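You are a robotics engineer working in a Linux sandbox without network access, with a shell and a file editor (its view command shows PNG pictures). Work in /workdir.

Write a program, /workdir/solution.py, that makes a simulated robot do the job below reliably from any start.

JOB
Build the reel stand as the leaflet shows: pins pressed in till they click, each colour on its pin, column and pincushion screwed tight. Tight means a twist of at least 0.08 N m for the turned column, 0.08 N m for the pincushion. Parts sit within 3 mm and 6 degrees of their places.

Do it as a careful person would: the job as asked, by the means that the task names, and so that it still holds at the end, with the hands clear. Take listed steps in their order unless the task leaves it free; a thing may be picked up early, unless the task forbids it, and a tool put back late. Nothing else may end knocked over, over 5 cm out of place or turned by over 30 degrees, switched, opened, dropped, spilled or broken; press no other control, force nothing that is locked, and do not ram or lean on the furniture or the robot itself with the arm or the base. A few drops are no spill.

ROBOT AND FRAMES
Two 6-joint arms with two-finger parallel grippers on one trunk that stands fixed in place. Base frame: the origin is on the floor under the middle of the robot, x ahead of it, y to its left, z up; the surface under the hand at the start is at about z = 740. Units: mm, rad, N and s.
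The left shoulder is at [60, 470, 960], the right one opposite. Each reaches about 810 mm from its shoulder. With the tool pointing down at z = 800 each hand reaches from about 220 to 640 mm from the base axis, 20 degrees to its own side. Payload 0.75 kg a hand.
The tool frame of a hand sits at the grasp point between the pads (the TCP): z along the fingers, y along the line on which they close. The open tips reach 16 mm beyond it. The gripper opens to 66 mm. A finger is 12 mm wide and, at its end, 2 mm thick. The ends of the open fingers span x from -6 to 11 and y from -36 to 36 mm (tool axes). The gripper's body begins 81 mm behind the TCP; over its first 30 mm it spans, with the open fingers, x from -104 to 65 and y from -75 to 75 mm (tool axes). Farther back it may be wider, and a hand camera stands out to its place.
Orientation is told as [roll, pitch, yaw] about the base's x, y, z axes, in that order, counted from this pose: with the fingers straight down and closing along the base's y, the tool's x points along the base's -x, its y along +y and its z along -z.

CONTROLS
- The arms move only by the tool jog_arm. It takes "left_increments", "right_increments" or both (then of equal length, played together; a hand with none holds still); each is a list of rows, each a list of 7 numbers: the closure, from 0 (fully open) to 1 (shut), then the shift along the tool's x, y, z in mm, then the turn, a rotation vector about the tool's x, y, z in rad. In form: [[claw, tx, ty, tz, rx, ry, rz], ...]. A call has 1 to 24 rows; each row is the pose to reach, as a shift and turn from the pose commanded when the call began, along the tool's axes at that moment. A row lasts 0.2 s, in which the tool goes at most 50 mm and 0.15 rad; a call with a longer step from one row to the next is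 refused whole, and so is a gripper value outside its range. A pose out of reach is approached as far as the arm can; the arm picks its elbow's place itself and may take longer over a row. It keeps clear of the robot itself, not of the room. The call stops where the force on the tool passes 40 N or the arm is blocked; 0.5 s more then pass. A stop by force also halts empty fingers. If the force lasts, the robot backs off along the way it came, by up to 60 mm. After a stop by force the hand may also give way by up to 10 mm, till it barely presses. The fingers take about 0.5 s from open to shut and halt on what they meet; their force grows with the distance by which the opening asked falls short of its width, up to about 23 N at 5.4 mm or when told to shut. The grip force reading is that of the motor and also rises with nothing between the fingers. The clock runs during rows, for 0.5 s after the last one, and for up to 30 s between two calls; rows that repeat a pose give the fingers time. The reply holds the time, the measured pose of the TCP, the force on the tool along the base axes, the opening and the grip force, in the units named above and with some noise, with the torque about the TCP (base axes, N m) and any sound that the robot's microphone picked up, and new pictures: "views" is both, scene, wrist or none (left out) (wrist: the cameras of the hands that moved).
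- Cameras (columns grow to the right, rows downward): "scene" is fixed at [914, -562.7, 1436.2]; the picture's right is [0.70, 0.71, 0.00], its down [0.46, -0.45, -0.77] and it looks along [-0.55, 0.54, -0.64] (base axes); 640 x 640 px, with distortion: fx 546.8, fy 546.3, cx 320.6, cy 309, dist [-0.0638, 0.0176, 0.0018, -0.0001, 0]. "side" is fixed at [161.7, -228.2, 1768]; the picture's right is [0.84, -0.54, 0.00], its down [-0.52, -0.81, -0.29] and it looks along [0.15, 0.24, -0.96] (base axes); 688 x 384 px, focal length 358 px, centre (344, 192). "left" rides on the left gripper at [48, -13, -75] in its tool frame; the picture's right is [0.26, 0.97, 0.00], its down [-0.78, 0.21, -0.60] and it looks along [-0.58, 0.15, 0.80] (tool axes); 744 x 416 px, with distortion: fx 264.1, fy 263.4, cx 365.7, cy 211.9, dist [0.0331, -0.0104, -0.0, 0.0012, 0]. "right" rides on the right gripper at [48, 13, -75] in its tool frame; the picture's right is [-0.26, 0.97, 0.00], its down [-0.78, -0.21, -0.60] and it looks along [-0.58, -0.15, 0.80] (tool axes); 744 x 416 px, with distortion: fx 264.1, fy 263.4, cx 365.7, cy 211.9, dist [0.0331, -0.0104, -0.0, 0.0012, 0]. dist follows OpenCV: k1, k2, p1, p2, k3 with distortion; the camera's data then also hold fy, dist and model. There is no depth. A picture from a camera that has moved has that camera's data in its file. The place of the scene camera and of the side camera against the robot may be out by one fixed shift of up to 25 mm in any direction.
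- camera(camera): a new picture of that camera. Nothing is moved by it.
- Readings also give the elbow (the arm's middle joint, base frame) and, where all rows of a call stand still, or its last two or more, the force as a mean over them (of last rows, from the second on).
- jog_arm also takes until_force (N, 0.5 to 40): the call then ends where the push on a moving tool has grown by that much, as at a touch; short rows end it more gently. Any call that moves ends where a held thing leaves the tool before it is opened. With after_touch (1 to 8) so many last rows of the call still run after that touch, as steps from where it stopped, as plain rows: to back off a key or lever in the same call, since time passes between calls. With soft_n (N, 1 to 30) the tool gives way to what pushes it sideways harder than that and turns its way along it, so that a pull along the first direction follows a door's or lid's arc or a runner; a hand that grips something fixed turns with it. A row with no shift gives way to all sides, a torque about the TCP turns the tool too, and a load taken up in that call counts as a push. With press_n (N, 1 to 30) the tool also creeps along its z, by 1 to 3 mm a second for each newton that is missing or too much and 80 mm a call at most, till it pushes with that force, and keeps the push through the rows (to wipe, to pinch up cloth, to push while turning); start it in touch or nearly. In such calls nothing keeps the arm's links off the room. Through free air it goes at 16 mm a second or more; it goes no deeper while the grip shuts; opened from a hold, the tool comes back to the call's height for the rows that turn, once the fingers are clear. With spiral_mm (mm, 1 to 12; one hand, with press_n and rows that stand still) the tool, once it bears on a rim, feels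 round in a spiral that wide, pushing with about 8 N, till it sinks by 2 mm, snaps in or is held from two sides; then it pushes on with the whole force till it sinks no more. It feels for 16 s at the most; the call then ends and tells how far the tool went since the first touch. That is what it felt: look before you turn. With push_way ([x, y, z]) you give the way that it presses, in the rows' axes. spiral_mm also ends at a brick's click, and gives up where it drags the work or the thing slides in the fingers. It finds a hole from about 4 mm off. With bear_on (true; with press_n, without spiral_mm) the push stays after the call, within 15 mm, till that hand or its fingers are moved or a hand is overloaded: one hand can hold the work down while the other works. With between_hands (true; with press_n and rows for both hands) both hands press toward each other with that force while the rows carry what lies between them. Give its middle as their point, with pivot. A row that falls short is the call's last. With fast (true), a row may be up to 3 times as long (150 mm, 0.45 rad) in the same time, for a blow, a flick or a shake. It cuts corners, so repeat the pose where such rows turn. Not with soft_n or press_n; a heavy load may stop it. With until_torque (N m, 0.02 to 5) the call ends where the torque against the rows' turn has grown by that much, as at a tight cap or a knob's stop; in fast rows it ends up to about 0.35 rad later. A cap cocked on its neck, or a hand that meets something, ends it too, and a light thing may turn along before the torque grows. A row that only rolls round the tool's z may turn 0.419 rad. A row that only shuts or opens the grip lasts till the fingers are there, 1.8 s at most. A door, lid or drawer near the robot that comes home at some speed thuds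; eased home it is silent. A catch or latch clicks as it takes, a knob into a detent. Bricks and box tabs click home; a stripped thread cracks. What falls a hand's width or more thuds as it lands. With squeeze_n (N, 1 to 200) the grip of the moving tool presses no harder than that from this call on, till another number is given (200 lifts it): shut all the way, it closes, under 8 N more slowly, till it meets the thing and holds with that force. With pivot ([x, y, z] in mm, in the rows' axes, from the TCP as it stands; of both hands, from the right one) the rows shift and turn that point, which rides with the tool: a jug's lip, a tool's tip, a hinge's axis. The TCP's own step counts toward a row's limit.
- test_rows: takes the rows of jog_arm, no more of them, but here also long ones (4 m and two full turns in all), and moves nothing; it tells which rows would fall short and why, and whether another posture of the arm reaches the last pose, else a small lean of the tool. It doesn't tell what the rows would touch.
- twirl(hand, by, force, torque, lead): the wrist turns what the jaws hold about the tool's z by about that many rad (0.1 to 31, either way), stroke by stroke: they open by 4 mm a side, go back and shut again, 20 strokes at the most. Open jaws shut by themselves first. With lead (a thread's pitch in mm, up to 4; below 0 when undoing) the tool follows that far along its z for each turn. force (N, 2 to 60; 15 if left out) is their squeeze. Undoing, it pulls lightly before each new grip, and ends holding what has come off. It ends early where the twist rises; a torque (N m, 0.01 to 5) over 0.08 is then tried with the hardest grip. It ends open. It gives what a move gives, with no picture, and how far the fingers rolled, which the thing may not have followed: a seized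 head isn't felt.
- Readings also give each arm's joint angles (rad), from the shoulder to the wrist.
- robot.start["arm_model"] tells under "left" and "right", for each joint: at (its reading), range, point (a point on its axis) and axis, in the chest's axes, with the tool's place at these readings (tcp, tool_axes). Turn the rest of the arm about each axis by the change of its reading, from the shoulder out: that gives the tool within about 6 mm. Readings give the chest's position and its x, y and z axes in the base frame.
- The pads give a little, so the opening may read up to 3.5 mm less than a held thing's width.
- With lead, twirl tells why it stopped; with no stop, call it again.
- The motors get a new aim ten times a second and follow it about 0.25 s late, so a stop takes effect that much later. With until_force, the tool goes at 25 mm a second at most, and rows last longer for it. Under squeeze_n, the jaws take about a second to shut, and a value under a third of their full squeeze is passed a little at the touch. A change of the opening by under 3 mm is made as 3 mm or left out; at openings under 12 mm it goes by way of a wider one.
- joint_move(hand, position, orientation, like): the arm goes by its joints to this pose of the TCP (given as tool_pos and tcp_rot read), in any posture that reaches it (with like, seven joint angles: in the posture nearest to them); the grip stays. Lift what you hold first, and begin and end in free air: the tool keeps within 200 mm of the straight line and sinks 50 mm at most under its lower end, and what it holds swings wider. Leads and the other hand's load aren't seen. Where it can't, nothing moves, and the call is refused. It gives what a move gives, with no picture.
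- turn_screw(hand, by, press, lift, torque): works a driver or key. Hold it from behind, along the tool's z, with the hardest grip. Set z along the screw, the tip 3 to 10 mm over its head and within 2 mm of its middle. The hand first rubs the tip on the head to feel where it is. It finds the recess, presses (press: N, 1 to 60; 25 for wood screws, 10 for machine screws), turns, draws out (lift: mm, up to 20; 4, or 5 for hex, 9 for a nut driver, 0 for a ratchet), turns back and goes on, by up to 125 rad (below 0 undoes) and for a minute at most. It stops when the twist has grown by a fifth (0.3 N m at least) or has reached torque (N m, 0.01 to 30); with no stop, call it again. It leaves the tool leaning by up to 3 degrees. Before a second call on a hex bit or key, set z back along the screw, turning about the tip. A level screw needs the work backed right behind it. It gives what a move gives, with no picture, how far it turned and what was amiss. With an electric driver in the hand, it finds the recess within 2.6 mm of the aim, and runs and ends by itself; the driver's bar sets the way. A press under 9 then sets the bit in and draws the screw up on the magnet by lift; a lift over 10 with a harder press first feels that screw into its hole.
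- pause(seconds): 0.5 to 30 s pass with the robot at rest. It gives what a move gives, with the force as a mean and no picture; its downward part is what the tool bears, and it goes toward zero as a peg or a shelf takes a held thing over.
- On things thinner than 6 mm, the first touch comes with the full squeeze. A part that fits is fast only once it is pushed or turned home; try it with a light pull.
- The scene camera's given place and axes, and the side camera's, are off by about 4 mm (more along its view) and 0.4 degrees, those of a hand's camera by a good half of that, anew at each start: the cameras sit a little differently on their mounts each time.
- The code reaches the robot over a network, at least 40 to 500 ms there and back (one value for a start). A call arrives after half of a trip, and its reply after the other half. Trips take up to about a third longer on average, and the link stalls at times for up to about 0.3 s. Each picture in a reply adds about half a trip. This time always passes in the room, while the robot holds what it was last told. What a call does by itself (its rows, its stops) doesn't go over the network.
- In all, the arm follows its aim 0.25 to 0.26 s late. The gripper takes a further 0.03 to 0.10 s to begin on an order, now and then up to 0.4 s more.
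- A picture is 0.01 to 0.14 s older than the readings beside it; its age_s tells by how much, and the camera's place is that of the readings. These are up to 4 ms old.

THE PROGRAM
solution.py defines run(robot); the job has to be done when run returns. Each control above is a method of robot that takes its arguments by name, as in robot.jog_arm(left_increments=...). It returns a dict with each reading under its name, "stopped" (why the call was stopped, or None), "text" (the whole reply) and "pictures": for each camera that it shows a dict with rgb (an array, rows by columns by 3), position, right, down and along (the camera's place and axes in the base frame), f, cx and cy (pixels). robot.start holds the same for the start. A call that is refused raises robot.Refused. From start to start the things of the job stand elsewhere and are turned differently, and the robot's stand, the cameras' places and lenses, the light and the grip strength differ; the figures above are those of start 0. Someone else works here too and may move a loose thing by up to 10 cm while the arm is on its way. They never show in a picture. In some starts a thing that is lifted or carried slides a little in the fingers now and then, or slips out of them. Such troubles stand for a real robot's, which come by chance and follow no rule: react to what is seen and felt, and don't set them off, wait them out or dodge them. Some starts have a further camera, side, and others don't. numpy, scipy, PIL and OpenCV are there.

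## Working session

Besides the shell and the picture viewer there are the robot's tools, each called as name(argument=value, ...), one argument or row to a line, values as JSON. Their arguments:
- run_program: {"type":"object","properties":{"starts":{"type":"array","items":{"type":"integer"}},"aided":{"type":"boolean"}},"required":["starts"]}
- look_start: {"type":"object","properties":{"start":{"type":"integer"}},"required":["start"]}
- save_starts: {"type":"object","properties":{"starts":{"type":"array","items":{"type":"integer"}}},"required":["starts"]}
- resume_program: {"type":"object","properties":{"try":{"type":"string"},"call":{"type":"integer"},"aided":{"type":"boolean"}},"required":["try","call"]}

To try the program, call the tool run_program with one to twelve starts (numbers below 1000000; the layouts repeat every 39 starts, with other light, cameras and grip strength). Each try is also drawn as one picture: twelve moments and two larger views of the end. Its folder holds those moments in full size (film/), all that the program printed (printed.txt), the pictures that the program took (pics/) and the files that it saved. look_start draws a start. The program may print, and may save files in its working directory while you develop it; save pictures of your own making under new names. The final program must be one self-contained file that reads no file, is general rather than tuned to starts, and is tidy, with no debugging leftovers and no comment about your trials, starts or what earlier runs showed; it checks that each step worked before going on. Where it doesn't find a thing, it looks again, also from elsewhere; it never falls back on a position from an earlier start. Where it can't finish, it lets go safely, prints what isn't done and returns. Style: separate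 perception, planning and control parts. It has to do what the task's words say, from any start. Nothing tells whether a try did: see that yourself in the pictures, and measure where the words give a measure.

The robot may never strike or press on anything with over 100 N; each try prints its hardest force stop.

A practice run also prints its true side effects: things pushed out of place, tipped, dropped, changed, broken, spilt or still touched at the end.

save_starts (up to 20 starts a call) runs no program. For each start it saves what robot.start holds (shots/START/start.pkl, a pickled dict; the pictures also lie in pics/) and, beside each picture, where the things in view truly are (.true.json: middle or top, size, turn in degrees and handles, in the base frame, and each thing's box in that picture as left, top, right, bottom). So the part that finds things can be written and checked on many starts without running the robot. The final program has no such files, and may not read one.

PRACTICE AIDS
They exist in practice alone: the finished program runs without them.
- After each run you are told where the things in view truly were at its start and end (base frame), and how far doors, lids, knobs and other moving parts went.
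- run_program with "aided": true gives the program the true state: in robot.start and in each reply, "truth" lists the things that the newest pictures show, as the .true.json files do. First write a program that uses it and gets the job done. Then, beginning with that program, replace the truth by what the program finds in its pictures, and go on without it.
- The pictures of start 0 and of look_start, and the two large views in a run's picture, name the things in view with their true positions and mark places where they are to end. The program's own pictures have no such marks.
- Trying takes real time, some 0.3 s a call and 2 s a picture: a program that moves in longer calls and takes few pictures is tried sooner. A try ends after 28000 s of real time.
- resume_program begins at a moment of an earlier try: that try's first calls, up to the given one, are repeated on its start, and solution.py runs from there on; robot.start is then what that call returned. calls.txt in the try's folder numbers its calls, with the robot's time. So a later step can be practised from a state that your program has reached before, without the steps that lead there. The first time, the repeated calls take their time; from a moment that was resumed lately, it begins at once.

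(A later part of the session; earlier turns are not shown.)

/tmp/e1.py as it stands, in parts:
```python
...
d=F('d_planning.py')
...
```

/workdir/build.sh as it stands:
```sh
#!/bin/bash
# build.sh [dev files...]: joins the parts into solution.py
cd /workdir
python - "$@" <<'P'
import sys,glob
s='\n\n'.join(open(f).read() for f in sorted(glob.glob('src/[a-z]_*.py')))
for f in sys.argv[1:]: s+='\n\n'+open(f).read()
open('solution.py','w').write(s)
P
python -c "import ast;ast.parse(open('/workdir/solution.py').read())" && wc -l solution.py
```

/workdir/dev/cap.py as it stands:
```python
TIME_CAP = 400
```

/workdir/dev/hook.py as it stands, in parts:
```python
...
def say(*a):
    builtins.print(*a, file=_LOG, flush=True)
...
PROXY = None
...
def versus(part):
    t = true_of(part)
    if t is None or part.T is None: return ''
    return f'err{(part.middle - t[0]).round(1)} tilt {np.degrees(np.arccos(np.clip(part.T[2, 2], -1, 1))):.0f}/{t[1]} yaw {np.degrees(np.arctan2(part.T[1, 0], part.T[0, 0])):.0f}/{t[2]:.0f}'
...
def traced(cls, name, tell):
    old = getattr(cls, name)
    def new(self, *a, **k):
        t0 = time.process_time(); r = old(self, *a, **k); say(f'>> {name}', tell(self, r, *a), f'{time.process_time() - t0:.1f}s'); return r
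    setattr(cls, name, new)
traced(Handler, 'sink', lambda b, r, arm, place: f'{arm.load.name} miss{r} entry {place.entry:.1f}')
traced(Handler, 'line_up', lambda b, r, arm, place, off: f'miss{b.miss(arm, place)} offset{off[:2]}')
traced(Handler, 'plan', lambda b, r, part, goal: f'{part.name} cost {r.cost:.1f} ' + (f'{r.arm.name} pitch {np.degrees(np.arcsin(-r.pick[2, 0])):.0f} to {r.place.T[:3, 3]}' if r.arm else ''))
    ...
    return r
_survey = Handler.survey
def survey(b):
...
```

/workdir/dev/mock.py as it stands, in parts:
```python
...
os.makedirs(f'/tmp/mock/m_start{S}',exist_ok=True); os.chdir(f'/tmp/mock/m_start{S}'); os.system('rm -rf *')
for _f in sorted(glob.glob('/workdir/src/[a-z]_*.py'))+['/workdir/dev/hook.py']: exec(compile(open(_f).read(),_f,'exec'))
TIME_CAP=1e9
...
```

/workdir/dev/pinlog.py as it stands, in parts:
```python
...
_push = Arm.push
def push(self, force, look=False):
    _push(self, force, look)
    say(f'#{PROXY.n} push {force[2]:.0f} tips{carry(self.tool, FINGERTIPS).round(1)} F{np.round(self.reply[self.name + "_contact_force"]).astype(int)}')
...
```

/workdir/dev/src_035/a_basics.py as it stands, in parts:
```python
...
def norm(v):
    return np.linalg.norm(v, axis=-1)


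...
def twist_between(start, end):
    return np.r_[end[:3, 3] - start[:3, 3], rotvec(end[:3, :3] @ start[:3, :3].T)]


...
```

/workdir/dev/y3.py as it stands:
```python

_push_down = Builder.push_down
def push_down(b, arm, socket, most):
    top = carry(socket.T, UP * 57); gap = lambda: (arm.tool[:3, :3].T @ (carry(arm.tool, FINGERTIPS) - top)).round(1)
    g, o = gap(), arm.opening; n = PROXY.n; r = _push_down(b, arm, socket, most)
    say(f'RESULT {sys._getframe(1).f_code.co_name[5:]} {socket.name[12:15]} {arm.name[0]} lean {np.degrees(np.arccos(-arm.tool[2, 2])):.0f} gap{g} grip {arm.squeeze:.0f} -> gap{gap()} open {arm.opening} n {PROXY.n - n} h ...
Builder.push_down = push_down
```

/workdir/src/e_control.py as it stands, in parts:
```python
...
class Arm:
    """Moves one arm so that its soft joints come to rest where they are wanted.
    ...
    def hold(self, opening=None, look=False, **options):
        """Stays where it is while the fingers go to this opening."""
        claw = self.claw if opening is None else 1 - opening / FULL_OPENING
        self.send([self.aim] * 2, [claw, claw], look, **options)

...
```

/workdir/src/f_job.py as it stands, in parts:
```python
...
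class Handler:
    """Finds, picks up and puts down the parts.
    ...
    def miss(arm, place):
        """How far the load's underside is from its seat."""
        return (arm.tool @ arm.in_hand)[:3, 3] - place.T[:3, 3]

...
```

```bash
cd /workdir; cat src/f_job.py
```

```text
# ====================================================================================== THE JOB

TRIES_AT_A_HOLE, TRIES_AT_A_STEP = 8, 8
TIGHT = .17                     # N m: the twist that is asked for, on top of the joints' own friction
SCREW_GRIP = 700.               # N mm: squeeze times width, so that the pads slip before a thread strips
ANY_SQUEEZE = 200.
SLIP_PER_SQUEEZE = .67          # how hard a held pin can be pushed, for each newton of the grip
RUBS = (6, 2, 2), (6, 1.5, 3.5)  # N: down, ahead and across, to coax a pin into its hole
NOTCH = 2.5                     # the opening at which a pin's top does not pass between the fingertips


class Handler:
    """Finds, picks up and puts down the parts.

    places tells where those sit that are not simply loose, and done holds the names of the finished steps.
    """

    def __init__(self, robot):
        self.robot, self.scene = robot, Scene()
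        self.places, self.brought, self.done = {}, set(), set()
        self.arms, self.busy, self.fixed_camera, self.pictures, self.eyes = [], None, None, [], []
        self.lay_out()

    def lay_out(self):
        """The pins' holders, and the places that the leaflet gives the pins and the other parts."""
        scene, base, tier = self.scene, self.scene.base, self.scene.tier
        self.holders = [Place(scene.board, shift(*at), HOLDER_TOP, 1.1) for at in HOLDERS]
        self.sockets = {colour: Place(base, shift(*socket_at(corner), PIN_SEAT), BOSS_TOP - PIN_SEAT, 1.,
                                      name=f'pin for the {colour} reel') for colour, corner in LARGE_REELS.items()}
        rod, pin_top = scene.column.height - SHOULDER_OF_COLUMN, PIN_SEAT + scene.pins[0].height
        self.goals = {
            scene.column: Place(base, shift(z=COLUMN_SEAT), STUD_TOP - COLUMN_SEAT, 1.2, screwed=True),
            tier: Place(base, shift(z=TIER_SEAT), rod, 1.5),
            scene.thimble: Place(tier, shift(*peg_at(THIMBLE_CORNER), TIER_TOP + 1), WOODEN_PEG_TOP - TIER_TOP, 2.),
            scene.cushion: Place(base, shift(z=TIER_SEAT + HUB_TOP), rod - HUB_TOP, 1.5, screwed=True)}
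        for colour, corner in LARGE_REELS.items():
            seat = shift(*socket_at(corner), BOSS_TOP)
            self.goals[scene.reels[colour]] = Place(base, seat, pin_top - BOSS_TOP, 1.5, slides=3.2)
        for colour, corner in SMALL_REELS.items():
            seat = shift(*peg_at(corner), TIER_TOP)
            self.goals[scene.reels[colour]] = Place(tier, seat, BRASS_PEG_TOP - TIER_TOP, 1.3, slides=7.5)

    # ----- keeping track

    def empty_holes(self):
        return [place for place in [*self.holders, *self.sockets.values()] if place not in self.places.values()]

    def note_in(self, part, place):
        self.places[part] = place
        if place.holder is not self.scene.board:
            self.scene.holders[part] = place.holder

    def note_out(self, part):
        self.scene.holders.pop(part, None)
        self.done.discard(part.name)
        if part in self.places:
            self.done.discard(self.places.pop(part).name)

    def lose(self, part):
        part.hint, part.T = part.T, None
        self.note_out(part)

    def hear(self, sound, where):
        """A socket takes its pin with a snap and lets go of it with a pop."""
        socket = min(self.sockets.values(), key=lambda socket: norm(socket.T[:3, 3] - where))
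        if sound == 'pop':
            self.done.discard(socket.name)
        else:
            self.done.add(socket.name)

    # ----- moving about

    def obstacles(self, *but):
        missing = [part for part in self.scene.parts if part.T is None and part.hint is not None]
        return np.vstack([surface(self.scene.known(*but))] + [carry(part.hint, part.skin) for part in missing])

    def travel(self, arm, q, opening=None, look=True):
        """Takes the arm to a posture, once the other one is out of the way."""
        if self.busy is not arm:
            self.park()
        self.busy = arm
        if not np.isfinite(q).all():
            raise Trouble(f'the {arm.name} arm cannot reach there')
        load = arm.load and envelope(arm.load, arm.in_hand)
        corners = plan_path(arm, q, max(arm.opening, opening or 0), self.obstacles(arm.load), load)
        if opening is not None:
            arm.claw = 1 - opening / FULL_OPENING
        arm.travel(corners, look)

    def travel_to(self, arm, tool, opening=None):
        self.travel(arm, arm.calibration.joints(tool), opening)

    def park(self):
        if self.busy:
            self.travel(self.busy, self.busy.parked, look=False)
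        self.busy = None

    # ----- finding the parts

    def overview(self):
        return Picture(self.robot.camera(camera='scene')['pictures']['scene'])

    def find_stand(self):
        """Finds the mat with the stand's base, measures the hand cameras' mounts and parks the arms."""
        picture = self.overview()
        board, quality = find_board(picture, self.scene.known())
        if quality < .25:
            raise Trouble('the mat is not to be made out')
        self.fixed_camera = picture.T
        self.arms = self.arms or [Arm(self.robot, name, board, self.hear) for name in ('left', 'right')]
        for arm in self.arms:
            picture = Picture(self.robot.start['pictures'][arm.name])
            arm.calibration.mount, _ = measure_mount(picture, arm.calibration.mount, arm.opening)
            arm.set_posture(arm.parked)

    def view(self, target, distance, arms=None, avoid=()):
        """Takes a picture of the target with the hand that does it most easily."""
        plans = [(*plan_view(arm, np.array(target, float), distance, self.obstacles(), avoid), arm)
                 for arm in arms or self.arms]
        cost, q, arm = min(plans, key=lambda plan: plan[0] + .7 * (plan[2] is not self.busy))
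        if np.isfinite(cost):
            self.travel(arm, q, FULL_OPENING)
            self.pictures.append(self.scene.see(arm)[0])

    def survey(self):
        """Looks all over the mat with the fixed camera and with both hands, from new places each time."""
        self.park()
        self.pictures = [self.overview()]
        self.pictures[0].T = self.fixed_camera
        self.pictures[0].balance(self.scene.known())
        for arm in self.arms:
            for x, y, distance in ((-40, 60, 290), (-130, 130, 250), (-130, 310, 250), (20, 260, 270)):
                self.view((x, -arm.side * y, 0), distance, [arm], self.eyes)
        self.eyes = [picture.eye for picture in self.pictures]

    def seats(self, part):
        """The places made for a missing part that it may be in by now, or stuck on."""
        if part.slim or part not in self.brought:
            return self.empty_holes() if part.slim else []
        goal = self.goals[part]
        return [goal] + [goal.stuck_at(T) for T in askew(goal.T, goal.entry) if goal.slides]

    def find(self, part):
        """Searches the pictures at hand for a missing part: in the places made for it, then all over."""
        others, options = self.scene.known(part), []
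        for seat in self.seats(part):
            part.T = seat.T
            options.append((agreement(part, self.pictures, others), seat))
        share, seat = max(options, key=lambda option: option[0], default=(0, None))
        if share > .27:
            part.T = seat.T
            self.note_in(part, seat)
        else:
            share, T = search(part, self.pictures, others)
            part.T, part.hint = T if share > .29 else None, T if share > .12 else part.hint

    def look_round(self, part):
        """Looks for a missing part from several sides of where it is suspected."""
        spot, self.pictures = carry(part.hint, UP * part.height / 2) * (1, 1, .5), []
        for distance in (270, 220, 300):
            if part.T is None:
                self.view(spot, distance, avoid=[picture.eye for picture in self.pictures])
                if len(self.pictures) > 1:
                    self.find(part)

    def locate(self, part):
        """Makes sure that it is known where the part is."""
        if part.T is None and part.hint is not None:
            self.look_round(part)
        if part.T is None:
            self.survey()
            self.find(part)
        if part.T is None:
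            raise Trouble(f'the {part.name} is nowhere to be seen')

    def find_parts(self):
        """Finds the leaflet's easel and as many parts as can be seen; the others are looked for in their turn."""
        self.survey()
        self.scene.easel.T = find_easel(self.pictures)
        for part in self.scene.parts:
            if part.T is None:
                self.find(part)
        for part in self.scene.parts:
            if part.T is None and part.hint is not None:
                self.look_round(part)

    def sight(self, arm, part, cov=None):
        """Measures a part in the hand's newest picture, which it gives. The part is lost if it is not
        where it should be. A pin in a hole can only stand upright there."""
        if part.slim and part in self.places:
            picture, edges_agree = self.scene.see(arm)[0], False
            part.T = self.places[part].T
        else:
            picture, result = self.scene.see(arm, {part: part.cov + spread(.3, .005) if cov is None else cov})
            edges_agree = result.counts[part] < 8 or result.qualities[part] > .25
        share = None if edges_agree else support(picture, part, self.scene.known(part))
        if share is not None and share < .2:
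            self.lose(part)
            raise Trouble(f'the {part.name} is not where it was')
        return picture

    # ----- picking up

    def reach_for(self, part, hop, tolerance):
        """Brings the hand up to the part and measures it; tells whether it lies as was planned for, with
        its turn within the tolerance."""
        self.travel_to(hop.arm, hop.pick @ shift(z=-BACK_OFF), opening_for(part))
        if part in self.places:
            self.sight(hop.arm, part, spread(.3, (.02, .02, .01)) if abs(part.T[2, 2]) > .99 else spread(1.5, .12))
            return True
        picture, others, expected = self.scene.see(hop.arm)[0], self.scene.known(part), part.T
        spot = part.middle * (1, 1, 0)
        witnesses = clearest(self.pictures, part, spot, others) if part.shiny else []
        share, part.T, cov = settle(part, picture, others, spot, witnesses)
        if share < (.12 if part.slim else .27):
            part.T = expected
            self.lose(part)
            raise Trouble(f'the {part.name} is not where it was')
        self.sight(hop.arm, part, cov)
        change = twist_between(hop.seen_at, nearest_equal(part, part.T, hop.seen_at))
        return norm(change[:3]) < 12 and norm(change[3:]) < tolerance

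    @staticmethod
    def close_in(arm, tool_for, measure, tolerance=(1.5, 1., 1.5)):
        """Brings the open fingers round a part. tool_for() gives the pose for that as now believed, and
        measure() takes in a new picture."""
        for _ in range(4):
            tool = tool_for()
            if (np.abs(carry(inv(arm.tool) @ tool, PAD) - PAD) < tolerance).all():
                break
            arm.approach(tool, -14 * tool[:3, 2], look=True)
            measure()

    @staticmethod
    def grips(arm, part):
        return max(part.grip_width - 7, 2.5) < arm.opening < part.grip_width + 3

    def measure_grip(self, arm, part, reference):
        """The pose in the hand of a part that the fingers have just centred between them."""
        if part.slim:
            self.scene.see(arm)
        held = inv(arm.tool) @ nearest_equal(part, part.T, reference)
        middle = carry(held, UP * part.grip_height) * (1, 0, 1)
        held = pose(aligned(held, unit(held[:3, 2] * (1, 0, 1)))[:3, :3], middle) @ shift(z=-part.grip_height)
        if part.slim:
            return held
        part.T, across = arm.tool @ held, unit(arm.tool[:3, 1] * (1, 1, 0))
        play = spread((.6, .4, .15), (.01, .008, .01), np.c_[np.cross(across, UP), across, UP])
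        return inv(self.scene.see(arm, {part: play})[0].fingers.T) @ part.T

    def pick(self, part, hop):
        arm, grip, place = hop.arm, inv(hop.seen_at) @ hop.pick, self.places.get(part)
        self.close_in(arm, lambda: off_the_floor(nearest_equal(part, part.T, hop.seen_at) @ grip, opening_for(part)),
                      partial(self.sight, arm, part))
        arm.hold(0., look=True, squeeze_n=ANY_SQUEEZE)
        if not self.grips(arm, part):
            self.lose(part)
            raise Trouble(f'the fingers missed the {part.name}')
        self.note_out(part)
        arm.in_hand = self.measure_grip(arm, part, hop.seen_at)
        arm.load, arm.wanted = part, arm.q
        arm.glide(shift(z=place.entry + 3 if place else 6) @ arm.tool, pace=4)
        arm.glide(shift(z=36) @ arm.wanted_tool, look=True)
        self.see_load(arm, touched=place is not None)

    # ----- putting down

    def see_load(self, arm, touched=False):
        """Takes in the hand's newest picture, and how the load now sits in the fingers."""
        if not self.grips(arm, arm.load):
            raise Trouble(f'the {arm.load.name} slipped out')
        picture, _ = self.scene.see(arm)
        if arm.load.slim:
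            track_pin(picture, arm.load, touched)
        else:
            track_load(picture, self.scene.known(), arm.load, touched)
        arm.in_hand = inv(picture.fingers.T) @ arm.load.T

    @staticmethod
    def miss(arm, place):
        """How far the load's underside is from its seat."""
        return (arm.tool @ arm.in_hand)[:3, 3] - place.T[:3, 3]

    @staticmethod
    def tool_over(hold, place, offset):
        """The tool pose, turned as in the hold, that has the load's underside at this offset from its entry."""
        underside = (hold.tool @ hold.arm.in_hand)[:3, 3]
        return shift(*place.T[:3, 3] + UP * place.entry + offset - underside) @ hold.tool

    def plan_put(self, arm, place):
        return Station(arm.load, place, [arm], self.obstacles(arm.load), .3, arm.in_hand).check().best()

    def line_up(self, hold, place, offset):
        """Brings the load to just over its place, aside by the offset."""
        for k in range(5):
            hold.arm.approach(self.tool_over(hold, place, offset + 3 * UP), 13 * UP, look=k == 0)
            if k == 0:
                self.see_load(hold.arm)
            if norm((self.miss(hold.arm, place) - offset)[:2]) < .55 * place.capture ** .7 * max(1, k - 1):
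                break

    def sink(self, arm, place):
        """Lowers the load till something bears it, or till it can slide down the rest of the way; gives
        how far from its seat it then is. A little rubbing stops only a pin, and only before it has entered."""
        while True:
            before = self.miss(arm, place)
            free_run = 4 < before[2] < place.entry - 4.5 and not place.screwed and arm.lag < 2
            step = np.clip(before[2] - 2.5, 3, 9) if free_run else 3
            if place.slides:
< truncated lines 310-374 >
...f withdraw(arm, part):
        """Lets go of the part and backs away from it."""
        arm.relax(opening_for(part))
        arm.glide(arm.wanted_tool @ shift(z=-BACK_OFF), look=True)

    def relays(self, part, also_lying):
        """The places where a part can wait for another grip."""
        holes = self.empty_holes() if part.slim else []
        return free_spots(part, self.scene.board, self.obstacles(part), also_lying) + holes

    def plan(self, part, goal):
        start = self.places.get(part, Place(self.scene.board, part.T))
        relays = [place for place in self.relays(part, abs(part.T[2, 2]) < .5) if place is not goal]
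        planner = partial(plan_hop, part, start, goal, relays, self.arms, self.obstacles(part))
        hop = planner(leeway=0.)
        return hop if np.isfinite(hop.cost) else planner(leeway=.2)

    def bring(self, part, goal):
        """Takes the part to the goal, by as many hops as it needs, and leaves the fingers shut on it."""
        for count in range(7):
            hop = self.plan(part, goal)
            if not np.isfinite(hop.cost):
                self.lose(part)
                raise Trouble(f'no grip brings the {part.name} to its place')
            if self.reach_for(part, hop, .25 + .05 * count):
                self.pick(part, hop)
                hold = self.put(hop.arm, hop.place)
                self.hand_over(hop.arm, hop.place)
                if hop.place is goal:
                    return hold
                self.withdraw(hop.arm, part)
        raise Trouble(f'the {part.name} does not get to its place')

    def recover(self):
        """After trouble: gets the hand free and empty."""
        arm = self.busy
        part = arm.load
        if part and not self.grips(arm, part):
            part.T, arm.load = arm.tool @ arm.in_hand, None
            self.lose(part)
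        if not arm.load:
            arm.relax(min(arm.opening + 2 * FINGER_GAP, FULL_OPENING) if arm.claw > .9 else None)
            arm.retreat(-BACK_OFF * arm.tool[:3, 2])
            return
        arm.retreat(50 * UP)
        relays = sorted(self.relays(part, part.can_lie), key=lambda place: norm(place.T[:3, 3] - arm.tool[:3, 3]))
        for place in sorted(relays, key=lambda place: place.T[2, 2] < .5):
            if np.isfinite(self.plan_put(arm, place).cost):
                self.put(arm, place)
                self.hand_over(arm, place)
                self.withdraw(arm, part)
                return
        self.set_down()

    def set_down(self):
        """The last resort: lowers the load where it is till something bears it, and lets go."""
        arm = self.busy
        while not arm.lower(6):
            pass
        part, arm.load = arm.load, None
        part.T = arm.tool @ arm.in_hand
        self.lose(part)
        self.withdraw(arm, part)


class Builder(Handler):
    """Does the leaflet's steps and checks each of them."""
    tier_tolerance = .03

    def set_in(self, part, goal):
        """Puts a part in its place, lets go and looks whether it sits there."""
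        self.locate(part)
        if self.places.get(part) is goal:
            return
        arm = self.bring(part, goal).arm
        if goal.slides:
            arm.hold(opening_for(part))
        self.withdraw(arm, part)
        picture, _ = self.scene.see(arm)
        if not part.slim and is_perched(picture, self.scene.known(), part, goal.entry):
            self.note_in(part, goal.stuck_at(part.T))
            raise Trouble(f'the {part.name} has not gone down')
        self.sight(arm, part, spread((.2, .2, .5), (.005, .005, .02)))

    def come_over(self, pin, covers, opening, sideways):
        """Brings a hand over a pin, or what sticks out of its covers, and looks at it. Gives the arm, and
        a function for its tool pose with the fingertips at a height over the upright pin's top."""
        socket = self.places[pin]
        hold = plan_press(carry(socket.T, UP * pin.height), self.arms, self.obstacles(pin, *covers), opening, sideways)

        def over(height):
            return pose(hold.tool[:3, :3], carry(socket.T, UP * (pin.height + height))) @ shift(*-FINGERTIPS)

        self.travel_to(hold.arm, over(HEADROOM), opening)
        picture = self.scene.see(hold.arm)[0] if covers else self.sight(hold.arm, pin)
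        if not covers and any(arm.troubled for arm in self.arms):
            find_lean(picture, self.scene.known() + [picture.fingers], pin)
        return hold.arm, over

    def push_down(self, arm, socket, most):
        """Pushes harder and harder till the socket clicks; tells whether the hand kept its footing."""
        for force in np.arange(10, most, 3):
            if socket.name not in self.done and arm.lag > -3.5:
                arm.push(-UP * force)
        return arm.lag > -3.5

    def push_in_grip(self, pin, socket, covers):
        """Takes a pin near its top, sets it upright, and pushes it down as hard as the grip allows."""
        arm, over = self.come_over(pin, covers, opening_for(pin), sideways=False)
        lean, along = carry(pin.T - socket.T, UP * pin.height), np.cross(arm.tool[:3, 1], UP)
        pin.T = socket.T
        self.close_in(arm, partial(over, -3 if covers else -12), partial(self.scene.see, arm))
        arm.hold(0., squeeze_n=ANY_SQUEEZE)
        if self.grips(arm, pin):
            arm.wanted = arm.calibration.joints(shift(*-.8 * along * (along @ lean)) @ arm.tool)
            self.push_down(arm, socket, SLIP_PER_SQUEEZE * arm.squeeze)
        arm.relax(opening_for(pin))
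        arm.glide(over(HEADROOM))

    def push_on_top(self, pin, socket, covers):
        """Presses a pin down with the fingertips; tells whether they stayed on it. They are parted a
        little and lean only sideways, so that the pin's top lodges between them instead of skidding off."""
        arm, over = self.come_over(pin, covers, NOTCH, sideways=True)

        def gap():
            return (arm.tool - over(0))[:3, 3]

        for _ in range(6):
            arm.approach(over(4), 13 * UP)
            if norm(gap()[:2]) < 1:
                while not arm.lower(3, expected=gap()[2] < 2) and gap()[2] > -4:
                    pass
                if abs(gap() @ arm.tool[:3, 1]) < 1.8 and gap()[2] > -4:
                    break
        arm.wanted = arm.q
        bore_it = gap()[2] > -4 and self.push_down(arm, socket, 30)
        arm.relax(opening_for(pin))
        arm.glide(over(HEADROOM))
        return bore_it

    def fit_pin(self, colour):
        """Sets a pin in the socket for this colour and presses it home, also anew under its reel."""
        socket, reel = self.sockets[colour], self.scene.reels[colour]
        for pin in self.scene.pins:
            self.locate(pin)
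        if socket in self.empty_holes():
            spare = [pin for pin in self.scene.pins if self.places.get(pin) not in self.sockets.values()]
            self.set_in(min(spare, key=lambda pin: self.plan(pin, socket).cost), socket)
        pin, covers = next(pin for pin, place in self.places.items() if place is socket), [reel] * (reel in self.places)
        if socket.name not in self.done:
            self.push_in_grip(pin, socket, covers)
        firm = socket.name not in self.done and self.push_on_top(pin, socket, covers)
        if socket.name not in self.done and not (covers and firm):
            raise Trouble('the pin did not click')

    @staticmethod
    def stroke(arm, axis, arc):
        """Turns what the fingers hold clockwise, by arc or till it resists; gives how far that was."""
        start, arm.wanted, pieces = arm.tool, arm.q, int(arc / .8) + 1
        for piece in range(pieces):
            angles = (piece + eased(9)) * arc / pieces
            arm.follow(arm.around(axis, start, -angles, -1 - THREAD_PITCH * angles / (2 * np.pi)))
            if arm.twist > TIGHT:
                break
        return angles[-1]

    def take_hold(self, part, screwed=False):
        """Brings a hand up to a part on the stand's axis, to turn it there; gives the hold and the grip."""
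        now = Place(self.scene.base, inv(self.scene.base.T) @ part.T, screwed=screwed)
        hold = Station(part, now, self.arms, self.obstacles(part)).check().best()
        if not np.isfinite(hold.cost):
            raise Trouble(f'no hand can turn the {part.name}')
        self.travel_to(hold.arm, hold.tool @ shift(z=-BACK_OFF), opening_for(part))
        return hold, inv(now.T) @ hold.tool

    def grip_to_turn(self, arm, part, tool_for, measure):
        self.close_in(arm, tool_for, measure, (2.5, 2, 3))
        arm.hold(0., look=part.keyed, squeeze_n=SCREW_GRIP / part.grip_width)
        if not self.grips(arm, part):
            raise Trouble(f'the fingers missed the {part.name}')

    def screw_on(self, part, goal):
        """Sets a part on its thread and turns it, stroke by stroke, till it is down and tight."""
        self.locate(part)
        if self.places.get(part) is not goal:
            hold = self.bring(part, goal)
            self.stroke(hold.arm, goal.T[:3, 3], hold.arc)
            part.T = shift(z=THREAD_LENGTH) @ goal.T
            self.withdraw(hold.arm, part)

        def note_height(change=0.):
            part.T = shift(z=np.clip((part.T - goal.T)[2, 3] + change, 0, THREAD_LENGTH + 1)) @ goal.T

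        def measure(play=.4):
            self.sight(arm, part, spread((.1, .1, play), .002))
            note_height()

        note_height()
        (_, arm, _, arc), grip = self.take_hold(part, screwed=True)
        measure(1.)
        turned = tight = 0
        while tight < 2 and turned < 2 * np.pi * (THREAD_LENGTH + 1.5) / THREAD_PITCH:
            self.grip_to_turn(arm, part, lambda: part.T @ grip, measure)
            angle = self.stroke(arm, goal.T[:3, 3], arc)
            turned, resists = turned + angle, arm.twist > TIGHT
            note_height(0 if resists else -THREAD_PITCH * angle / (2 * np.pi))
            arm.relax(opening_for(part))
            angles = angle * (eased(int(angle / .11) + 4) - 1)
            arm.follow(arm.around(goal.T[:3, 3], part.T @ grip, angles, 0 * angles), look=True)
            measure()
            tight = tight + 1 if resists and (part.T - goal.T)[2, 3] < 2 else 0
        self.withdraw(arm, part)
        if tight < 2:
            raise Trouble(f'the {part.name} does not get tight')

    def square_tier(self):
        """Turns the tier on the column till its pegs stand as the leaflet shows, making up for what the
        last turn fell short by. The more tries that takes, the more of the allowed error is put up with."""
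        scene, tier, shortfall = self.scene, self.scene.tier, 0.
        for _ in range(4):
            if abs(scene.tier_turn) < self.tier_tolerance:
                return
            self.tier_tolerance = min(self.tier_tolerance + .005, .07)
            (_, arm, _, _), grip = self.take_hold(tier)
            scene.see(arm)
            self.grip_to_turn(arm, tier, lambda: tier.T @ grip, partial(scene.see, arm))
            scene.see(arm)
            start, arm.wanted, angles = arm.tool, arm.q, eased(7) * np.clip(-scene.tier_turn - shortfall, -.5, .5)
            arm.follow(arm.around(tier.T[:3, 3], start, angles, 0 * angles))
            scene.turn_tier(scene.tier_turn + twist_between(start, arm.tool)[5])
            self.withdraw(arm, tier)
            scene.see(arm)
            shortfall = shortfall + .8 * scene.tier_turn if abs(scene.tier_turn) < .15 else 0.
        if abs(scene.tier_turn) > self.tier_tolerance:
            raise Trouble('the upper tier does not stay at its turn')

    def inspect(self, parts):
        """Looks at the stand from several sides, to see that these parts still sit in their places."""
        self.pictures = []
        for _ in range(3):
            self.view(np.mean([part.middle for part in parts], axis=0), 240,
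                      avoid=[picture.eye for picture in self.pictures])
        for part in parts:
            shares = [support(picture, part, self.scene.known(part)) for picture in self.pictures]
            if np.mean([share for share in shares if share is not None] or [1]) < (.1 if part.shiny else .23):
                self.lose(part)
                raise Trouble(f'the {part.name} has left its place')

    def steps(self):
        """What there is to do, by name and in the leaflet's order; of like steps, the farthest come first."""
        scene, goals = self.scene, self.goals
        large, small = (sorted(plan, key=lambda colour: (-plan[colour][0], plan[colour][1]))
                        for plan in (LARGE_REELS, SMALL_REELS))
        lower, upper = [scene.reels[colour] for colour in large], [scene.reels[c] for c in small] + [scene.thimble]

        def fitting(*parts):
            return {part.name: partial(self.screw_on if goals[part].screwed else self.set_in, part, goals[part])
                    for part in parts}

        return {'finding the stand': self.find_stand, 'finding the parts': self.find_parts,
                **{self.sockets[colour].name: partial(self.fit_pin, colour) for colour in large},
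                **fitting(scene.column, *lower), 'check of the large reels': partial(self.inspect, lower),
                **fitting(scene.tier), 'turn of the bare tier': self.square_tier,
                **fitting(*upper), 'check of the loaded tier': partial(self.inspect, upper),
                'turn of the loaded tier': self.square_tier,
                **fitting(scene.cushion), 'check of the whole': partial(self.inspect, lower + upper)}

    def undone(self):
        return [name for name in self.steps() if name not in self.done]

    def attempt(self, name, step, troubled):
        """Does a step, after trouble with the hand freed first; tells whether it worked."""
        try:
            if troubled and self.busy:
                self.recover()
            step()
        except (Trouble, ValueError) as trouble:
            print(f'{name}: {trouble}')
            if self.busy:
                self.busy.troubled.append(self.busy.q)
            return False
        self.done.add(name)
        for arm in self.arms:
            arm.troubled = []
        return True

    def build(self):
        """Always takes the first step that is not done, till none is left or one keeps failing. Then
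        takes the hands away."""
        tries, worked = Counter(), True
        while self.undone() and tries[self.undone()[0]] < TRIES_AT_A_STEP:
            name = self.undone()[0]
            tries[name] += 1
            worked = self.attempt(name, self.steps()[name], not worked)
        for _ in range(3):
            worked = self.attempt('taking the hands away', self.park, not worked)
            if worked:
                return
        if self.busy.load:
            self.attempt('letting go', self.set_down, False)


def run(robot):
    builder = Builder(robot)
    builder.build()
    print('Not done: ' + ', '.join(builder.undone()) if builder.undone() else 'The reel stand is built.')
```

```bash
cd /workdir; sed -n 298,380p src/f_job.py; cat src/e_control.py
```

```text
                self.see_load(hold.arm)
            if norm((self.miss(hold.arm, place) - offset)[:2]) < .55 * place.capture ** .7 * max(1, k - 1):
                break

    def sink(self, arm, place):
        """Lowers the load till something bears it, or till it can slide down the rest of the way; gives
        how far from its seat it then is. A little rubbing stops only a pin, and only before it has entered."""
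        while True:
            before = self.miss(arm, place)
            free_run = 4 < before[2] < place.entry - 4.5 and not place.screwed and arm.lag < 2
            step = np.clip(before[2] - 2.5, 3, 9) if free_run else 3
            if place.slides:
                step = np.clip(before[2] - place.entry + place.depth, 1.5, 3)
            borne = arm.lower(step, expected=before[2] < 1.5)
            height = self.miss(arm, place)[2]
            rubs = arm.lag < 5.5 and height > place.inside and (height < place.entry - 2 or not arm.load.slim)
            if borne and not rubs or height < (place.inside if place.slides else -8):
                return np.r_[before[:2], height]

    def coax(self, hold, place, miss):
        """Rubs a pin's tip round on the rim of its hole. If it drops in, lets the hole set it upright and
        lowers it the rest of the way; gives how far from its seat it then is."""
        arm, to_pads = hold.arm, shift(z=hold.arm.load.grip_height)
        arm.wanted = arm.q
        for forces in RUBS:
            arm.rub(*forces)
            now = self.miss(arm, place)
            if norm(now[:2]) > 7:
                break
            if now[2] < miss[2] - 1.2:
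                arm.in_hand = aligned(arm.in_hand @ to_pads, hold.tool[2, :3]) @ inv(to_pads)
                arm.wanted = arm.q
                arm.glide(self.tool_over(hold, place, UP * (now[2] - 1 - place.entry)), pace=2.5)
                return self.sink(arm, place)
        return miss

    def come_to(self, hold, place):
        self.travel_to(hold.arm, shift(z=place.depth + HEADROOM) @ hold.tool)
        self.see_load(hold.arm)
        return hold

    def put(self, arm, place):
        """Brings the load to its place and feels it into it; gives how it is then held. If a pin sways
        on the way, the hand makes up for that where it can."""
        hold, groping, drift = self.plan_put(arm, place), Groping(place.capture), np.zeros(3)
        if not np.isfinite(hold.cost):
            raise Trouble(f'the {arm.load.name} cannot be put there as it is held')
        self.come_to(hold, place)
        if place is self.goals.get(arm.load):
            self.brought.add(arm.load)
        for _ in range(TRIES_AT_A_HOLE):
            offset, peg = groping.next, arm.load.slim and place.entry > 0
            self.line_up(hold, place, offset - drift)
            end = miss = self.sink(arm, place)
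            if peg and place.inside < miss[2] < place.entry + 4:
                end = self.coax(hold, place, miss)
            if (-4 if peg else -np.inf) < end[2] < place.inside and norm((end - offset)[:2]) < 4.5:
                return hold
            groping.failed_at(miss)
            drift, arm.wanted = drift + .5 * np.clip(miss - offset, -2, 2) * (1, 1, 0), arm.q
            arm.glide(shift(z=place.entry + HEADROOM - self.miss(arm, place)[2]) @ arm.tool, look=True, pace=6)
            self.see_load(arm, touched=True)
            if (hold.tool @ arm.in_hand)[:3, 2] @ place.T[:3, 2] < np.cos(.06):
                better = self.plan_put(arm, place)
                hold = self.come_to(better, place) if np.isfinite(better.cost) else hold
        raise Trouble(f'the {arm.load.name} does not go in')

    def hand_over(self, arm, place):
        """Notes that the load now belongs to its place, whatever the fingers do."""
        part, arm.load = arm.load, None
        part.T = arm.tool @ arm.in_hand
        if place.entry:
            part.T = nearest_equal(part, place.T, part.T)
            self.note_in(part, place)

    @staticmethod
    def withdraw(arm, part):
        """Lets go of the part and backs away from it."""
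        arm.relax(opening_for(part))
        arm.glide(arm.wanted_tool @ shift(z=-BACK_OFF), look=True)

    def relays(self, part, also_lying):
        """The places where a part can wait for another grip."""
# ====================================================================================== CONTROL

STIFFNESS = 1000 * np.array([60, 250, 200, 45, 75, 7])      # of the joints, N mm to the radian
ROWS_A_CALL, SHIFT_A_ROW, TURN_A_ROW = 24, 28., .11
STILL = np.zeros(6)


def eased(count):
    """Shares of a way, row by row, that begin and end gently."""
    steps = np.minimum(np.minimum(np.arange(count) / 2 + .4, (np.arange(count)[::-1] + .6) ** 1.5 / 5), 1)
    return np.cumsum(steps) / steps.sum()


def rows_between(a, b):
    """How many rows it takes from one pose to the other at full pace."""
    twist = twist_between(a, b)
    return max(norm(twist[:3]) / SHIFT_A_ROW, norm(twist[3:]) / TURN_A_ROW)


class Arm:
    """Moves one arm so that its soft joints come to rest where they are wanted.

    q is the posture as read, wanted the one last asked for, and aim what the motors are told for it.
    troubled lists the postures in which the present step has gone wrong. The listener is told of each
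    catch that is heard, and where the pads then are.
    """

    def __init__(self, robot, name, board, listener):
        self.robot, self.name, self.side, start = robot, name, 1 if name == 'right' else -1, robot.start
        chest = pose(np.transpose(start['chest axes']), start['chest position'])
        self.shoulder = chest @ shift(*start['arm_model'][name]['point'][1])
        self.calibration = Calibration(inv(board) @ self.shoulder, self.side)
        self.parked = inverse(pose(DOWN, (260, 40 * self.side, 40)))
        self.claw, self.load, self.in_hand, self.troubled = 0., None, None, []
        self.trim, self.arrivals, self.listener = np.zeros(6), 0, listener
        self._read(start)
        self.aim = self.wanted = self.q

    def _read(self, reply):
        R = Rotation.from_euler('xyz', reply[self.name + '_tcp_rot']).as_matrix() @ DOWN
        self.reply, self.opening = reply, reply[self.name + '_opening']
        rough = np.delete(reply[self.name + '_joint angles'], 2) * (self.side, 1, 1, self.side, 1, self.side)
        fine = inverse(inv(self.shoulder) @ pose(R, reply[self.name + '_tool_pos']))
        self.q = fine if np.abs(fine - rough).max() < .02 else rough
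        for sound in re.findall('snap|click|pop', str(reply.get('heard'))):
            self.listener(sound, carry(self.tool, PAD))

    @property
    def tool(self):
        return self.calibration.tool(self.q)

    @property
    def wanted_tool(self):
        return self.calibration.tool(self.wanted)

    @property
    def lag(self):
        """How far the pads are above where they are wanted."""
        return (self.tool - self.wanted_tool)[2] @ np.r_[PAD, 1]

    @property
    def squeeze(self):
        return self.reply[self.name + '_grasp_force']

    @property
    def twist(self):
        """The torque, in N m, that resists a clockwise turn about the vertical."""
        return self.reply[self.name + '_ft_torque'][2]

    def call(self, control, **arguments):
        try:
            self._read(getattr(self.robot, control)(**arguments))
        except self.robot.Refused as refusal:
            raise Trouble(f'the {self.name} arm refused: {refusal}')

    def aim_for(self, q, way=STILL):
        """The aim that brings each joint to rest at q after moving up (1), down (-1) or not at all (0)."""
        reach = norm(forward(q)[0][:2, 3]) / 1000
        sag, friction = [0, .042 * reach, .006, 0, .002, 0], [.004, .024 * reach, .004, .001, .002, .003]
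        return q - sag + way * friction + self.trim

    def set_posture(self, q):
        """Goes to q by the robot's own planning, which also tells what pose is commanded."""
        T = self.shoulder @ forward(self.aim_for(q))[0]
        self.call('joint_move', hand=self.name, position=T[:3, 3].tolist(),
                  orientation=Rotation.from_matrix(T[:3, :3] @ DOWN).as_euler('xyz').tolist())
        self.wanted, self.aim = q, self.aim_for(q)

    def send(self, aims, claws=None, look=False, **options):
        """Plays the joint aims, a row each, or more where one is too far from the last."""
        rows, before = [], self.aim
        for aim, claw in zip(aims, [self.claw] * len(aims) if claws is None else claws):
            count = int(rows_between(forward(before)[0], forward(aim)[0]) / 1.3) + 1
            rows += [(claw, between) for between in np.linspace(before, aim, count + 1)[1:]]
            before = aim
        while rows:
            now, rows = rows[:ROWS_A_CALL], rows[ROWS_A_CALL:]
            steps = [(claw, inv(forward(self.aim)[0]) @ forward(aim)[0]) for claw, aim in now]
            steps = [np.r_[claw, T[:3, 3], rotvec(T[:3, :3])].tolist() for claw, T in steps]
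            self.call('jog_arm', **{self.name + '_increments': steps}, views='wrist' if look and not rows else 'none',
                      **options)
            self.claw, self.aim = now[-1]
            if self.reply['stopped'] or 'out of reach' in self.reply['text']:
                self.aim = self.wanted = self.q
                raise Trouble(f'the {self.name} arm was stopped: {self.reply["stopped"] or "out of reach"}')

    def follow(self, path, look=False):
        """Moves through the postures of path, taking up each joint's play before it turns back."""
        path = np.vstack([self.wanted, path])
        ways = np.sign(np.diff(path, axis=0)) * (np.abs(np.diff(path, axis=0)) > 1e-5)
        ways[:, np.ptp(path, axis=0) < 1e-3] = 0
        self.wanted = path[-1]
        self.send([self.aim_for(q, way) for q, way in zip(path, [ways[0], *ways])], look=look)

    def travel(self, corners, look=False):
        """Moves briskly through the given postures."""
        self.trim, self.arrivals, self.wanted = np.zeros(6), 0, self.q
        corners = [self.q, *corners]
        dense = np.vstack([np.linspace(p, q, 12) for p, q in zip(corners, corners[1:])])
        poses = [forward(q)[0] for q in dense]
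        rows = np.r_[0, np.cumsum([rows_between(a, b) + 1e-9 for a, b in zip(poses, poses[1:])])]
        at = eased(int(rows[-1]) + 4) * rows[-1]
        self.follow(np.transpose([np.interp(at, rows, joint) for joint in dense.T]), look)

    def line(self, tool, pace):
        """Postures on the straight line to this tool pose, about pace mm apart."""
        start = self.wanted_tool
        twist = twist_between(start, tool)
        count = int(max(norm(twist[:3]) / pace, norm(twist[3:]) / .06)) + 3
        return self.checked(self.calibration.joints(np.array([nudge(start, share * twist) for share in eased(count)])))

    def around(self, axis, tool, angles, heights):
        """Postures that carry this tool pose round the vertical through the point axis."""
        path = self.calibration.joints(np.array([shift(*axis + UP * z) @ spin(angle) @ shift(*-axis) @ tool
                                                 for angle, z in zip(angles, heights)]))
        return self.checked(path)

    def checked(self, path):
        if not np.isfinite(path).all() or np.abs(np.diff(np.vstack([self.wanted, path]), axis=0)).max() > .6:
            raise Trouble(f'the {self.name} arm cannot reach there')
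        return path

    def glide(self, tool, look=False, pace=10.):
        self.follow(self.line(tool, pace), look)

    def lower(self, step, expected=False):
        """Goes down by step; tells whether the hand then bears on something, which takes less to tell
        where a touch is expected."""
        lag = self.lag
        self.glide(shift(z=-step) @ self.wanted_tool, pace=2.5)
        return self.lag > 5.5 or self.lag - lag > 2 and (expected or self.lag > 2.6)

    def approach(self, tool, back, look=False):
        """Comes slowly to a tool pose in free air, from that pose shifted by back. Every joint arrives
        from the same side each time, so what it misses by is made up for from then on."""
        end, lead_in = self.calibration.joints(tool), self.line(shift(*back) @ tool, 14)
        way = lead_in[-1] - end
        way = np.where(np.abs(way) < .006, .006, way)
        self.follow(np.vstack([lead_in[:-2], end + np.outer((1, .6, .3, .12, 0), way)]), look)
        self.arrivals += 1
        self.trim = self.trim - np.clip(self.q - end, -.015, .015) * max(1 / (self.arrivals + .3), .3)

    def hold(self, opening=None, look=False, **options):
        """Stays where it is while the fingers go to this opening."""
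        claw = self.claw if opening is None else 1 - opening / FULL_OPENING
        self.send([self.aim] * 2, [claw, claw], look, **options)

    def aims_to_push(self, forces):
        """The aims at which the pads push with these forces from the wanted posture."""
        jacobian = self.calibration.jacobian(self.wanted, carry(self.wanted_tool, PAD))[:3]
        return self.aim_for(self.wanted) + forces @ jacobian / STIFFNESS

    def push(self, force):
        aim = self.aims_to_push(force)
        self.send([(self.aim + aim) / 2, aim, aim, aim])

    def rub(self, down, ahead, across):
        """Pushes down, and meanwhile twice round to all sides, with these forces."""
        closing, rows = unit(self.tool[:3, 1] * (1, 1, 0)), np.arange(1, 17)[:, None]
        circle = ahead * np.cos(rows * np.pi / 4) * np.cross(closing, UP) + across * np.sin(rows * np.pi / 4) * closing
        self.send(self.aims_to_push(np.minimum(np.minimum(rows, 16 - rows) / 2, 1) * circle - down * UP))

    def relax(self, opening=None):
        """Stops pushing on what the hand touches, then takes the fingers to this opening."""
        self.wanted = self.q
        aim, claw = self.aim_for(self.q), self.claw if opening is None else 1 - opening / FULL_OPENING
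        self.send([aim] * 4, [self.claw] * 2 + [claw] * 2)

    def retreat(self, way):
        """Backs out along the way, as far as the arm reaches, and makes sure of what is commanded."""
        self.wanted = self.q
        for share in (1, .6, .3):
            if np.isfinite(self.calibration.joints(shift(*share * way) @ self.tool)).all():
                self.glide(shift(*share * way) @ self.tool, pace=8)
                break
        self.set_posture(self.wanted)
```

```bash
cd /workdir; grep -n "def track_pin" -B2 -A75 src/c_perception.py; cat dev/tiny.sh; cat dev/res.sh; cat dev/pl.sh
```

```text
661-
662-
663:def track_pin(picture, pin, touched):
664-    """Moves a held pin to where the picture shows it. It may have slid along itself and, if it has touched
665-    something, swayed between the pads; its two ends tell the one from the other. Brass stands out by its
666-    lack of blue, and from a hole by being lit."""
667-    pad, across = carry(picture.fingers.T, PAD), picture.fingers.T[:3, 1]
668-    slides, sways = (grid.reshape(-1, 1) for grid in
669-                     np.meshgrid(np.arange(-9, 24, .3), np.arange(-.75, .75, .015) if touched else 0.))
670-    turns = Rotation.from_rotvec(sways * across)
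671-    tips, axes = pad + turns.apply(pin.T[:3, 3] - pad - slides * pin.T[:3, 2]), turns.apply(pin.T[:3, 2])
672-    upward = np.arctan2(*(picture.project(pin.middle) - picture.project(pin.T[:3, 3]))[::-1])
673-    red, green, blue = cv2.split(cv2.GaussianBlur(picture.rgb, (0, 0), .8))
674-    image = np.dstack([blue - .55 * green, red])
675-
676-    def evidence(heights, radius, angles, lit=False):
677-        """How clearly brass ends on the outlines of balls on the pin's axis, at these angles from it."""
678-        centres = carry(inv(picture.T), tips[:, None] + axes[:, None] * np.reshape(heights, (-1, 1)))
679-        normals = np.c_[np.cos(upward + angles), np.sin(upward + angles)]
680-        rim = picture.pixels(centres) + normals * radius * picture.f / centres[..., 2:]
681-        core, inner, outer, beyond = (picture.sample(rim + out * normals, image).T for out in (-3.5, -1.3, 1.3, 2.5))
682-        step, brassy = outer[0] - inner[0], .5 - .5 * np.tanh((core[0] - 18) / 5)
683-        brassy *= np.clip(4 * core[1] / np.maximum(beyond[1], 1) - 2, 0, 1) if lit else 1
684-        return (brassy * step / (np.abs(step) + 10)).mean(0)
685-
686-    arc, sides = np.linspace(-1.2, 1.2, 9), np.pi * (np.arange(20) + .5)
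687-    score = (evidence(2.7, 3, np.pi + arc, lit=True) + evidence(pin.height - 2.45, 2.6, arc) +
688-             2 * evidence(np.linspace(3, pin.height - 5, len(sides)), pin.radius, sides))
689-    change = np.hypot(slides / 2, sways / .08)[:, 0]
690-    best = (score - .2 * change ** 2 / (1 + change ** 2) - .01 * change).argmax()
691-    if change[best] > .42:
692-        pin.T = pose(turns[best].as_matrix() @ pin.T[:3, :3], tips[best])
693-
694-
695-def leanings(angle):
696-    """Rotations by this angle toward eight sides."""
697-    return [pose(rot((angle * np.cos(side), angle * np.sin(side), 0))) for side in np.arange(8) * np.pi / 4]
698-
699-
700-def askew(seat, entry):
701-    """The poses in which a part can hang askew on top of the peg over its seat."""
702-    return [seat @ shift(z=entry - 1) @ lean @ shift(z=-2) for lean in leanings(.25) + leanings(.45)]
703-
704-
705-def is_perched(picture, bodies, part, entry):
706-    """Whether a part that should be on its seat is clearly higher up; if so, it is moved there."""
707-    seat, play = part.T, spread((.5, .5, 1.2), (.08, .08, .01), pivot=UP * part.height / 2)
708-    guesses = [shift(z=height) @ seat for height in np.arange(6, entry + 3, 3)] + askew(seat, entry)
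709-    refit(picture, bodies, part, [(T, play) for T in guesses], .2)
710-    if (part.T - seat)[2, 3] < 5.5:
711-        part.T = seat
712-    return part.T is not seat
713-
714-
715-def find_lean(picture, bodies, pin):
716-    """Moves a pin that is loose in its hole to where it leans, if it clearly does."""
717-    refit(picture, bodies, pin, [(pin.T @ lean, spread((.05, .05, .3), .015)) for lean in leanings(.06)], .2)
718-
719-
720-class Scene:
721-    """All that is known of the things on the table. holders tells what each built-in part sits on."""
722-    BASE_PLAY = spread((.7, .7, .05), (.0005, .0005, .006))
723-    TIER_PLAY = spread((.25, .25, .1), (.002, .002, .02))
724-
725-    def __init__(self):
726-        self.board, self.base, self.easel = make_board(), make_base(), make_easel()
727-        self.pins = [make_pin(f'pin {k + 1}') for k in range(len(HOLDERS))]
728-        self.reels = {colour: make_reel(colour) for colour in (*LARGE_REELS, *SMALL_REELS)}
729-        self.column, self.tier, self.thimble, self.cushion = make_column(), make_tier(), make_thimble(), make_cushion()
730-        self.parts = [*self.pins, self.tier, self.cushion, self.column, *self.reels.values(), self.thimble]
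731-        self.holders = {}
732-
733-    def known(self, *but):
734-        bodies = [self.board, self.base, self.easel, *self.parts]
735-        return [body for body in bodies if body.T is not None and body not in but]
736-
737-    @property
738-    def tier_turn(self):
#!/bin/bash
for r in "$@"; do dev/brief.sh $r | sed -E 's/plan_put cost ([0-9.]+) pitch (-?[0-9]+) arc [0-9]+/P\2/g; s/ cpu[0-9]+//; s/settle [a-z ]+ (-?[0-9.]+)/s\1/g; s/sink [a-z0-9 ]+ miss\[ *-?[0-9.]+ +-?[0-9.]+ +(-?[0-9]+)[.0-9]* *\]/\1/g; s/#[0-9]+ jog_arm !!! None //g; s/pin for the //; s/ reel//; s/PRINT.*/!/; s/ t[0-9]+//; s/=* finding the [a-z]*//; s/= check of the [a-z]*//; s/turn of the //; s/= taking.*//; s/;/ /g; s/s0\.[5-9][0-9] //g' | tr '\n' ' ' | tr -s ' ' | cut -c1-1200; echo; done
#!/bin/bash
for r in /workdir/runs/$1_start*; do echo "--- $(basename $r) sinks: $(grep -E '>> sink pin|^==========' $r/dev.log | awk '/^====/{printf " |"; next} {s=$0; sub(/.*miss\[/,"",s); sub(/\].*/,"",s); n=split(s,a," "); printf " %.1f", a[3]}' | sed -E 's/( \|)+/ |/g')"; grep -E "pop|RESULT|PRINT|Error|REFIT find_lean" $r/dev.log | sed -E 's/ +/ /g; s/\[ /[/g; s/ \]/]/g; s/RESULT //' | cut -c1-150 | head -${2:-20}; done
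#!/bin/bash
# pl.sh RUN 'from-regex' lines
awk "/$2/{on=1} on" /workdir/runs/$1/dev.log | grep -vE "^Traceback|^$|^CHECK|^support|<run_path>|^>> find pin|^  [A-Za-z ]*File|^    [a-z~^]|^ +[~^]+| new [lr] " | sed -E 's/ [0-9.]+s$//; s/ +/ /g; s/\[ /[/g; s/ \]/]/g; s/PIN \[[^]]*\] //' | cut -c1-170 | head -$3
```

```bash
cd /workdir; python - <<'P'
s=open('dev/hook.py').read()
s=s.replace("traced(Handler, 'line_up', lambda b, r, arm, place, off: f'miss{b.miss(arm, place)} offset{off[:2]}')","traced(Handler, 'line_up', lambda b, r, hold, place, off: f'miss{b.miss(hold.arm, place)} offset{off[:2]}')\ntraced(Handler, 'coax', lambda b, r, hold, place, miss: f'from {miss} to {r}')")
s=s.replace("""_survey = Handler.survey""","""_track_pin = track_pin
def track_pin(picture, pin, touched):
    before = pin.T; _track_pin(picture, pin, touched); d = twist_between(before, pin.T)
    say(f'track_pin touched {touched} d{d[:3].round(1)} {np.degrees(norm(d[3:])):.1f} {versus(pin)}')
_rub = Arm.rub
def rub(arm, *forces):
    before = (arm.tool @ arm.in_hand)[:3, 3]; _rub(arm, *forces)
    say(f'#{PROXY.n} rub {forces} moved {((arm.tool @ arm.in_hand)[:3, 3] - before).round(1)}')
Arm.rub = rub
_survey = Handler.survey""")
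open('dev/hook.py','w').write(s)
s=open('dev/pinlog.py').read()
s=s.replace("def push(self, force, look=False):\n    _push(self, force, look)","def push(self, force):\n    _push(self, force)")
open('dev/pinlog.py','w').write(s)
s=open('src/f_job.py').read()
s=s.replace("RUBS = (6, 2, 2), (6, 1.5, 3.5)  # N: down, ahead and across, to coax a pin into its hole\nNOTCH = 2.5                     # the opening at which a pin's top does not pass between the fingertips\n",
"NOTCH = 2.5                     # the opening at which a pin's top does not pass between the fingertips\nRUBS = (6, 2, 2), (6, 1.5, 3.5)     # N: down, ahead and across, to coax a pin into its hole\n")
open('src/f_job.py','w').write(s)
P
./build.sh; python dev/names.py; time python dev/mock.py 3 2>&1 | tail -15
```

```text
2403 solution.py
unused ['run']
unused methods/attrs []
unknown attrs ['BASE_PLAY', 'CELL', 'LASTING', 'LOCAL', 'TIER_PLAY', 'arc', 'arm', 'seen_at']
long lines []
UNDONE [] events left []
{'pin 1': [-45.0, -45.0, 16.0], 'pin 2': [-45.0, 45.0, 16.0], 'pin 3': [45.0, -45.0, 16.0], 'pin 4': [45.0, 45.0, 16.0], 'upper tier': [0.0, 0.0, 92.0], 'pincushion': [0.0, 0.0, 130.0], 'column': [0.0, 0.0, 16.0], 'red reel': [-45.0, 45.0, 25.0], 'yellow reel': [-45.0, -45.0, 25.0], 'green reel': [45.0, 45.0, 25.0], 'blue reel': [45.0, -45.0, 25.0], 'pink reel': [-26.0, 26.0, 97.0], 'purple reel': [-26.0, -26.0, 97.0], 'orange reel': [26.0, -26.0, 97.0], 'thimble': [26.0, 26.0, 97.0]}
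real	2m35.820s
user	2m33.679s
sys	0m1.777s
```

```bash
cd /workdir; rm -f STOP; ./build.sh dev/hook.py dev/pinlog.py dev/y3.py dev/cap.py
```

```text
2604 solution.py
```

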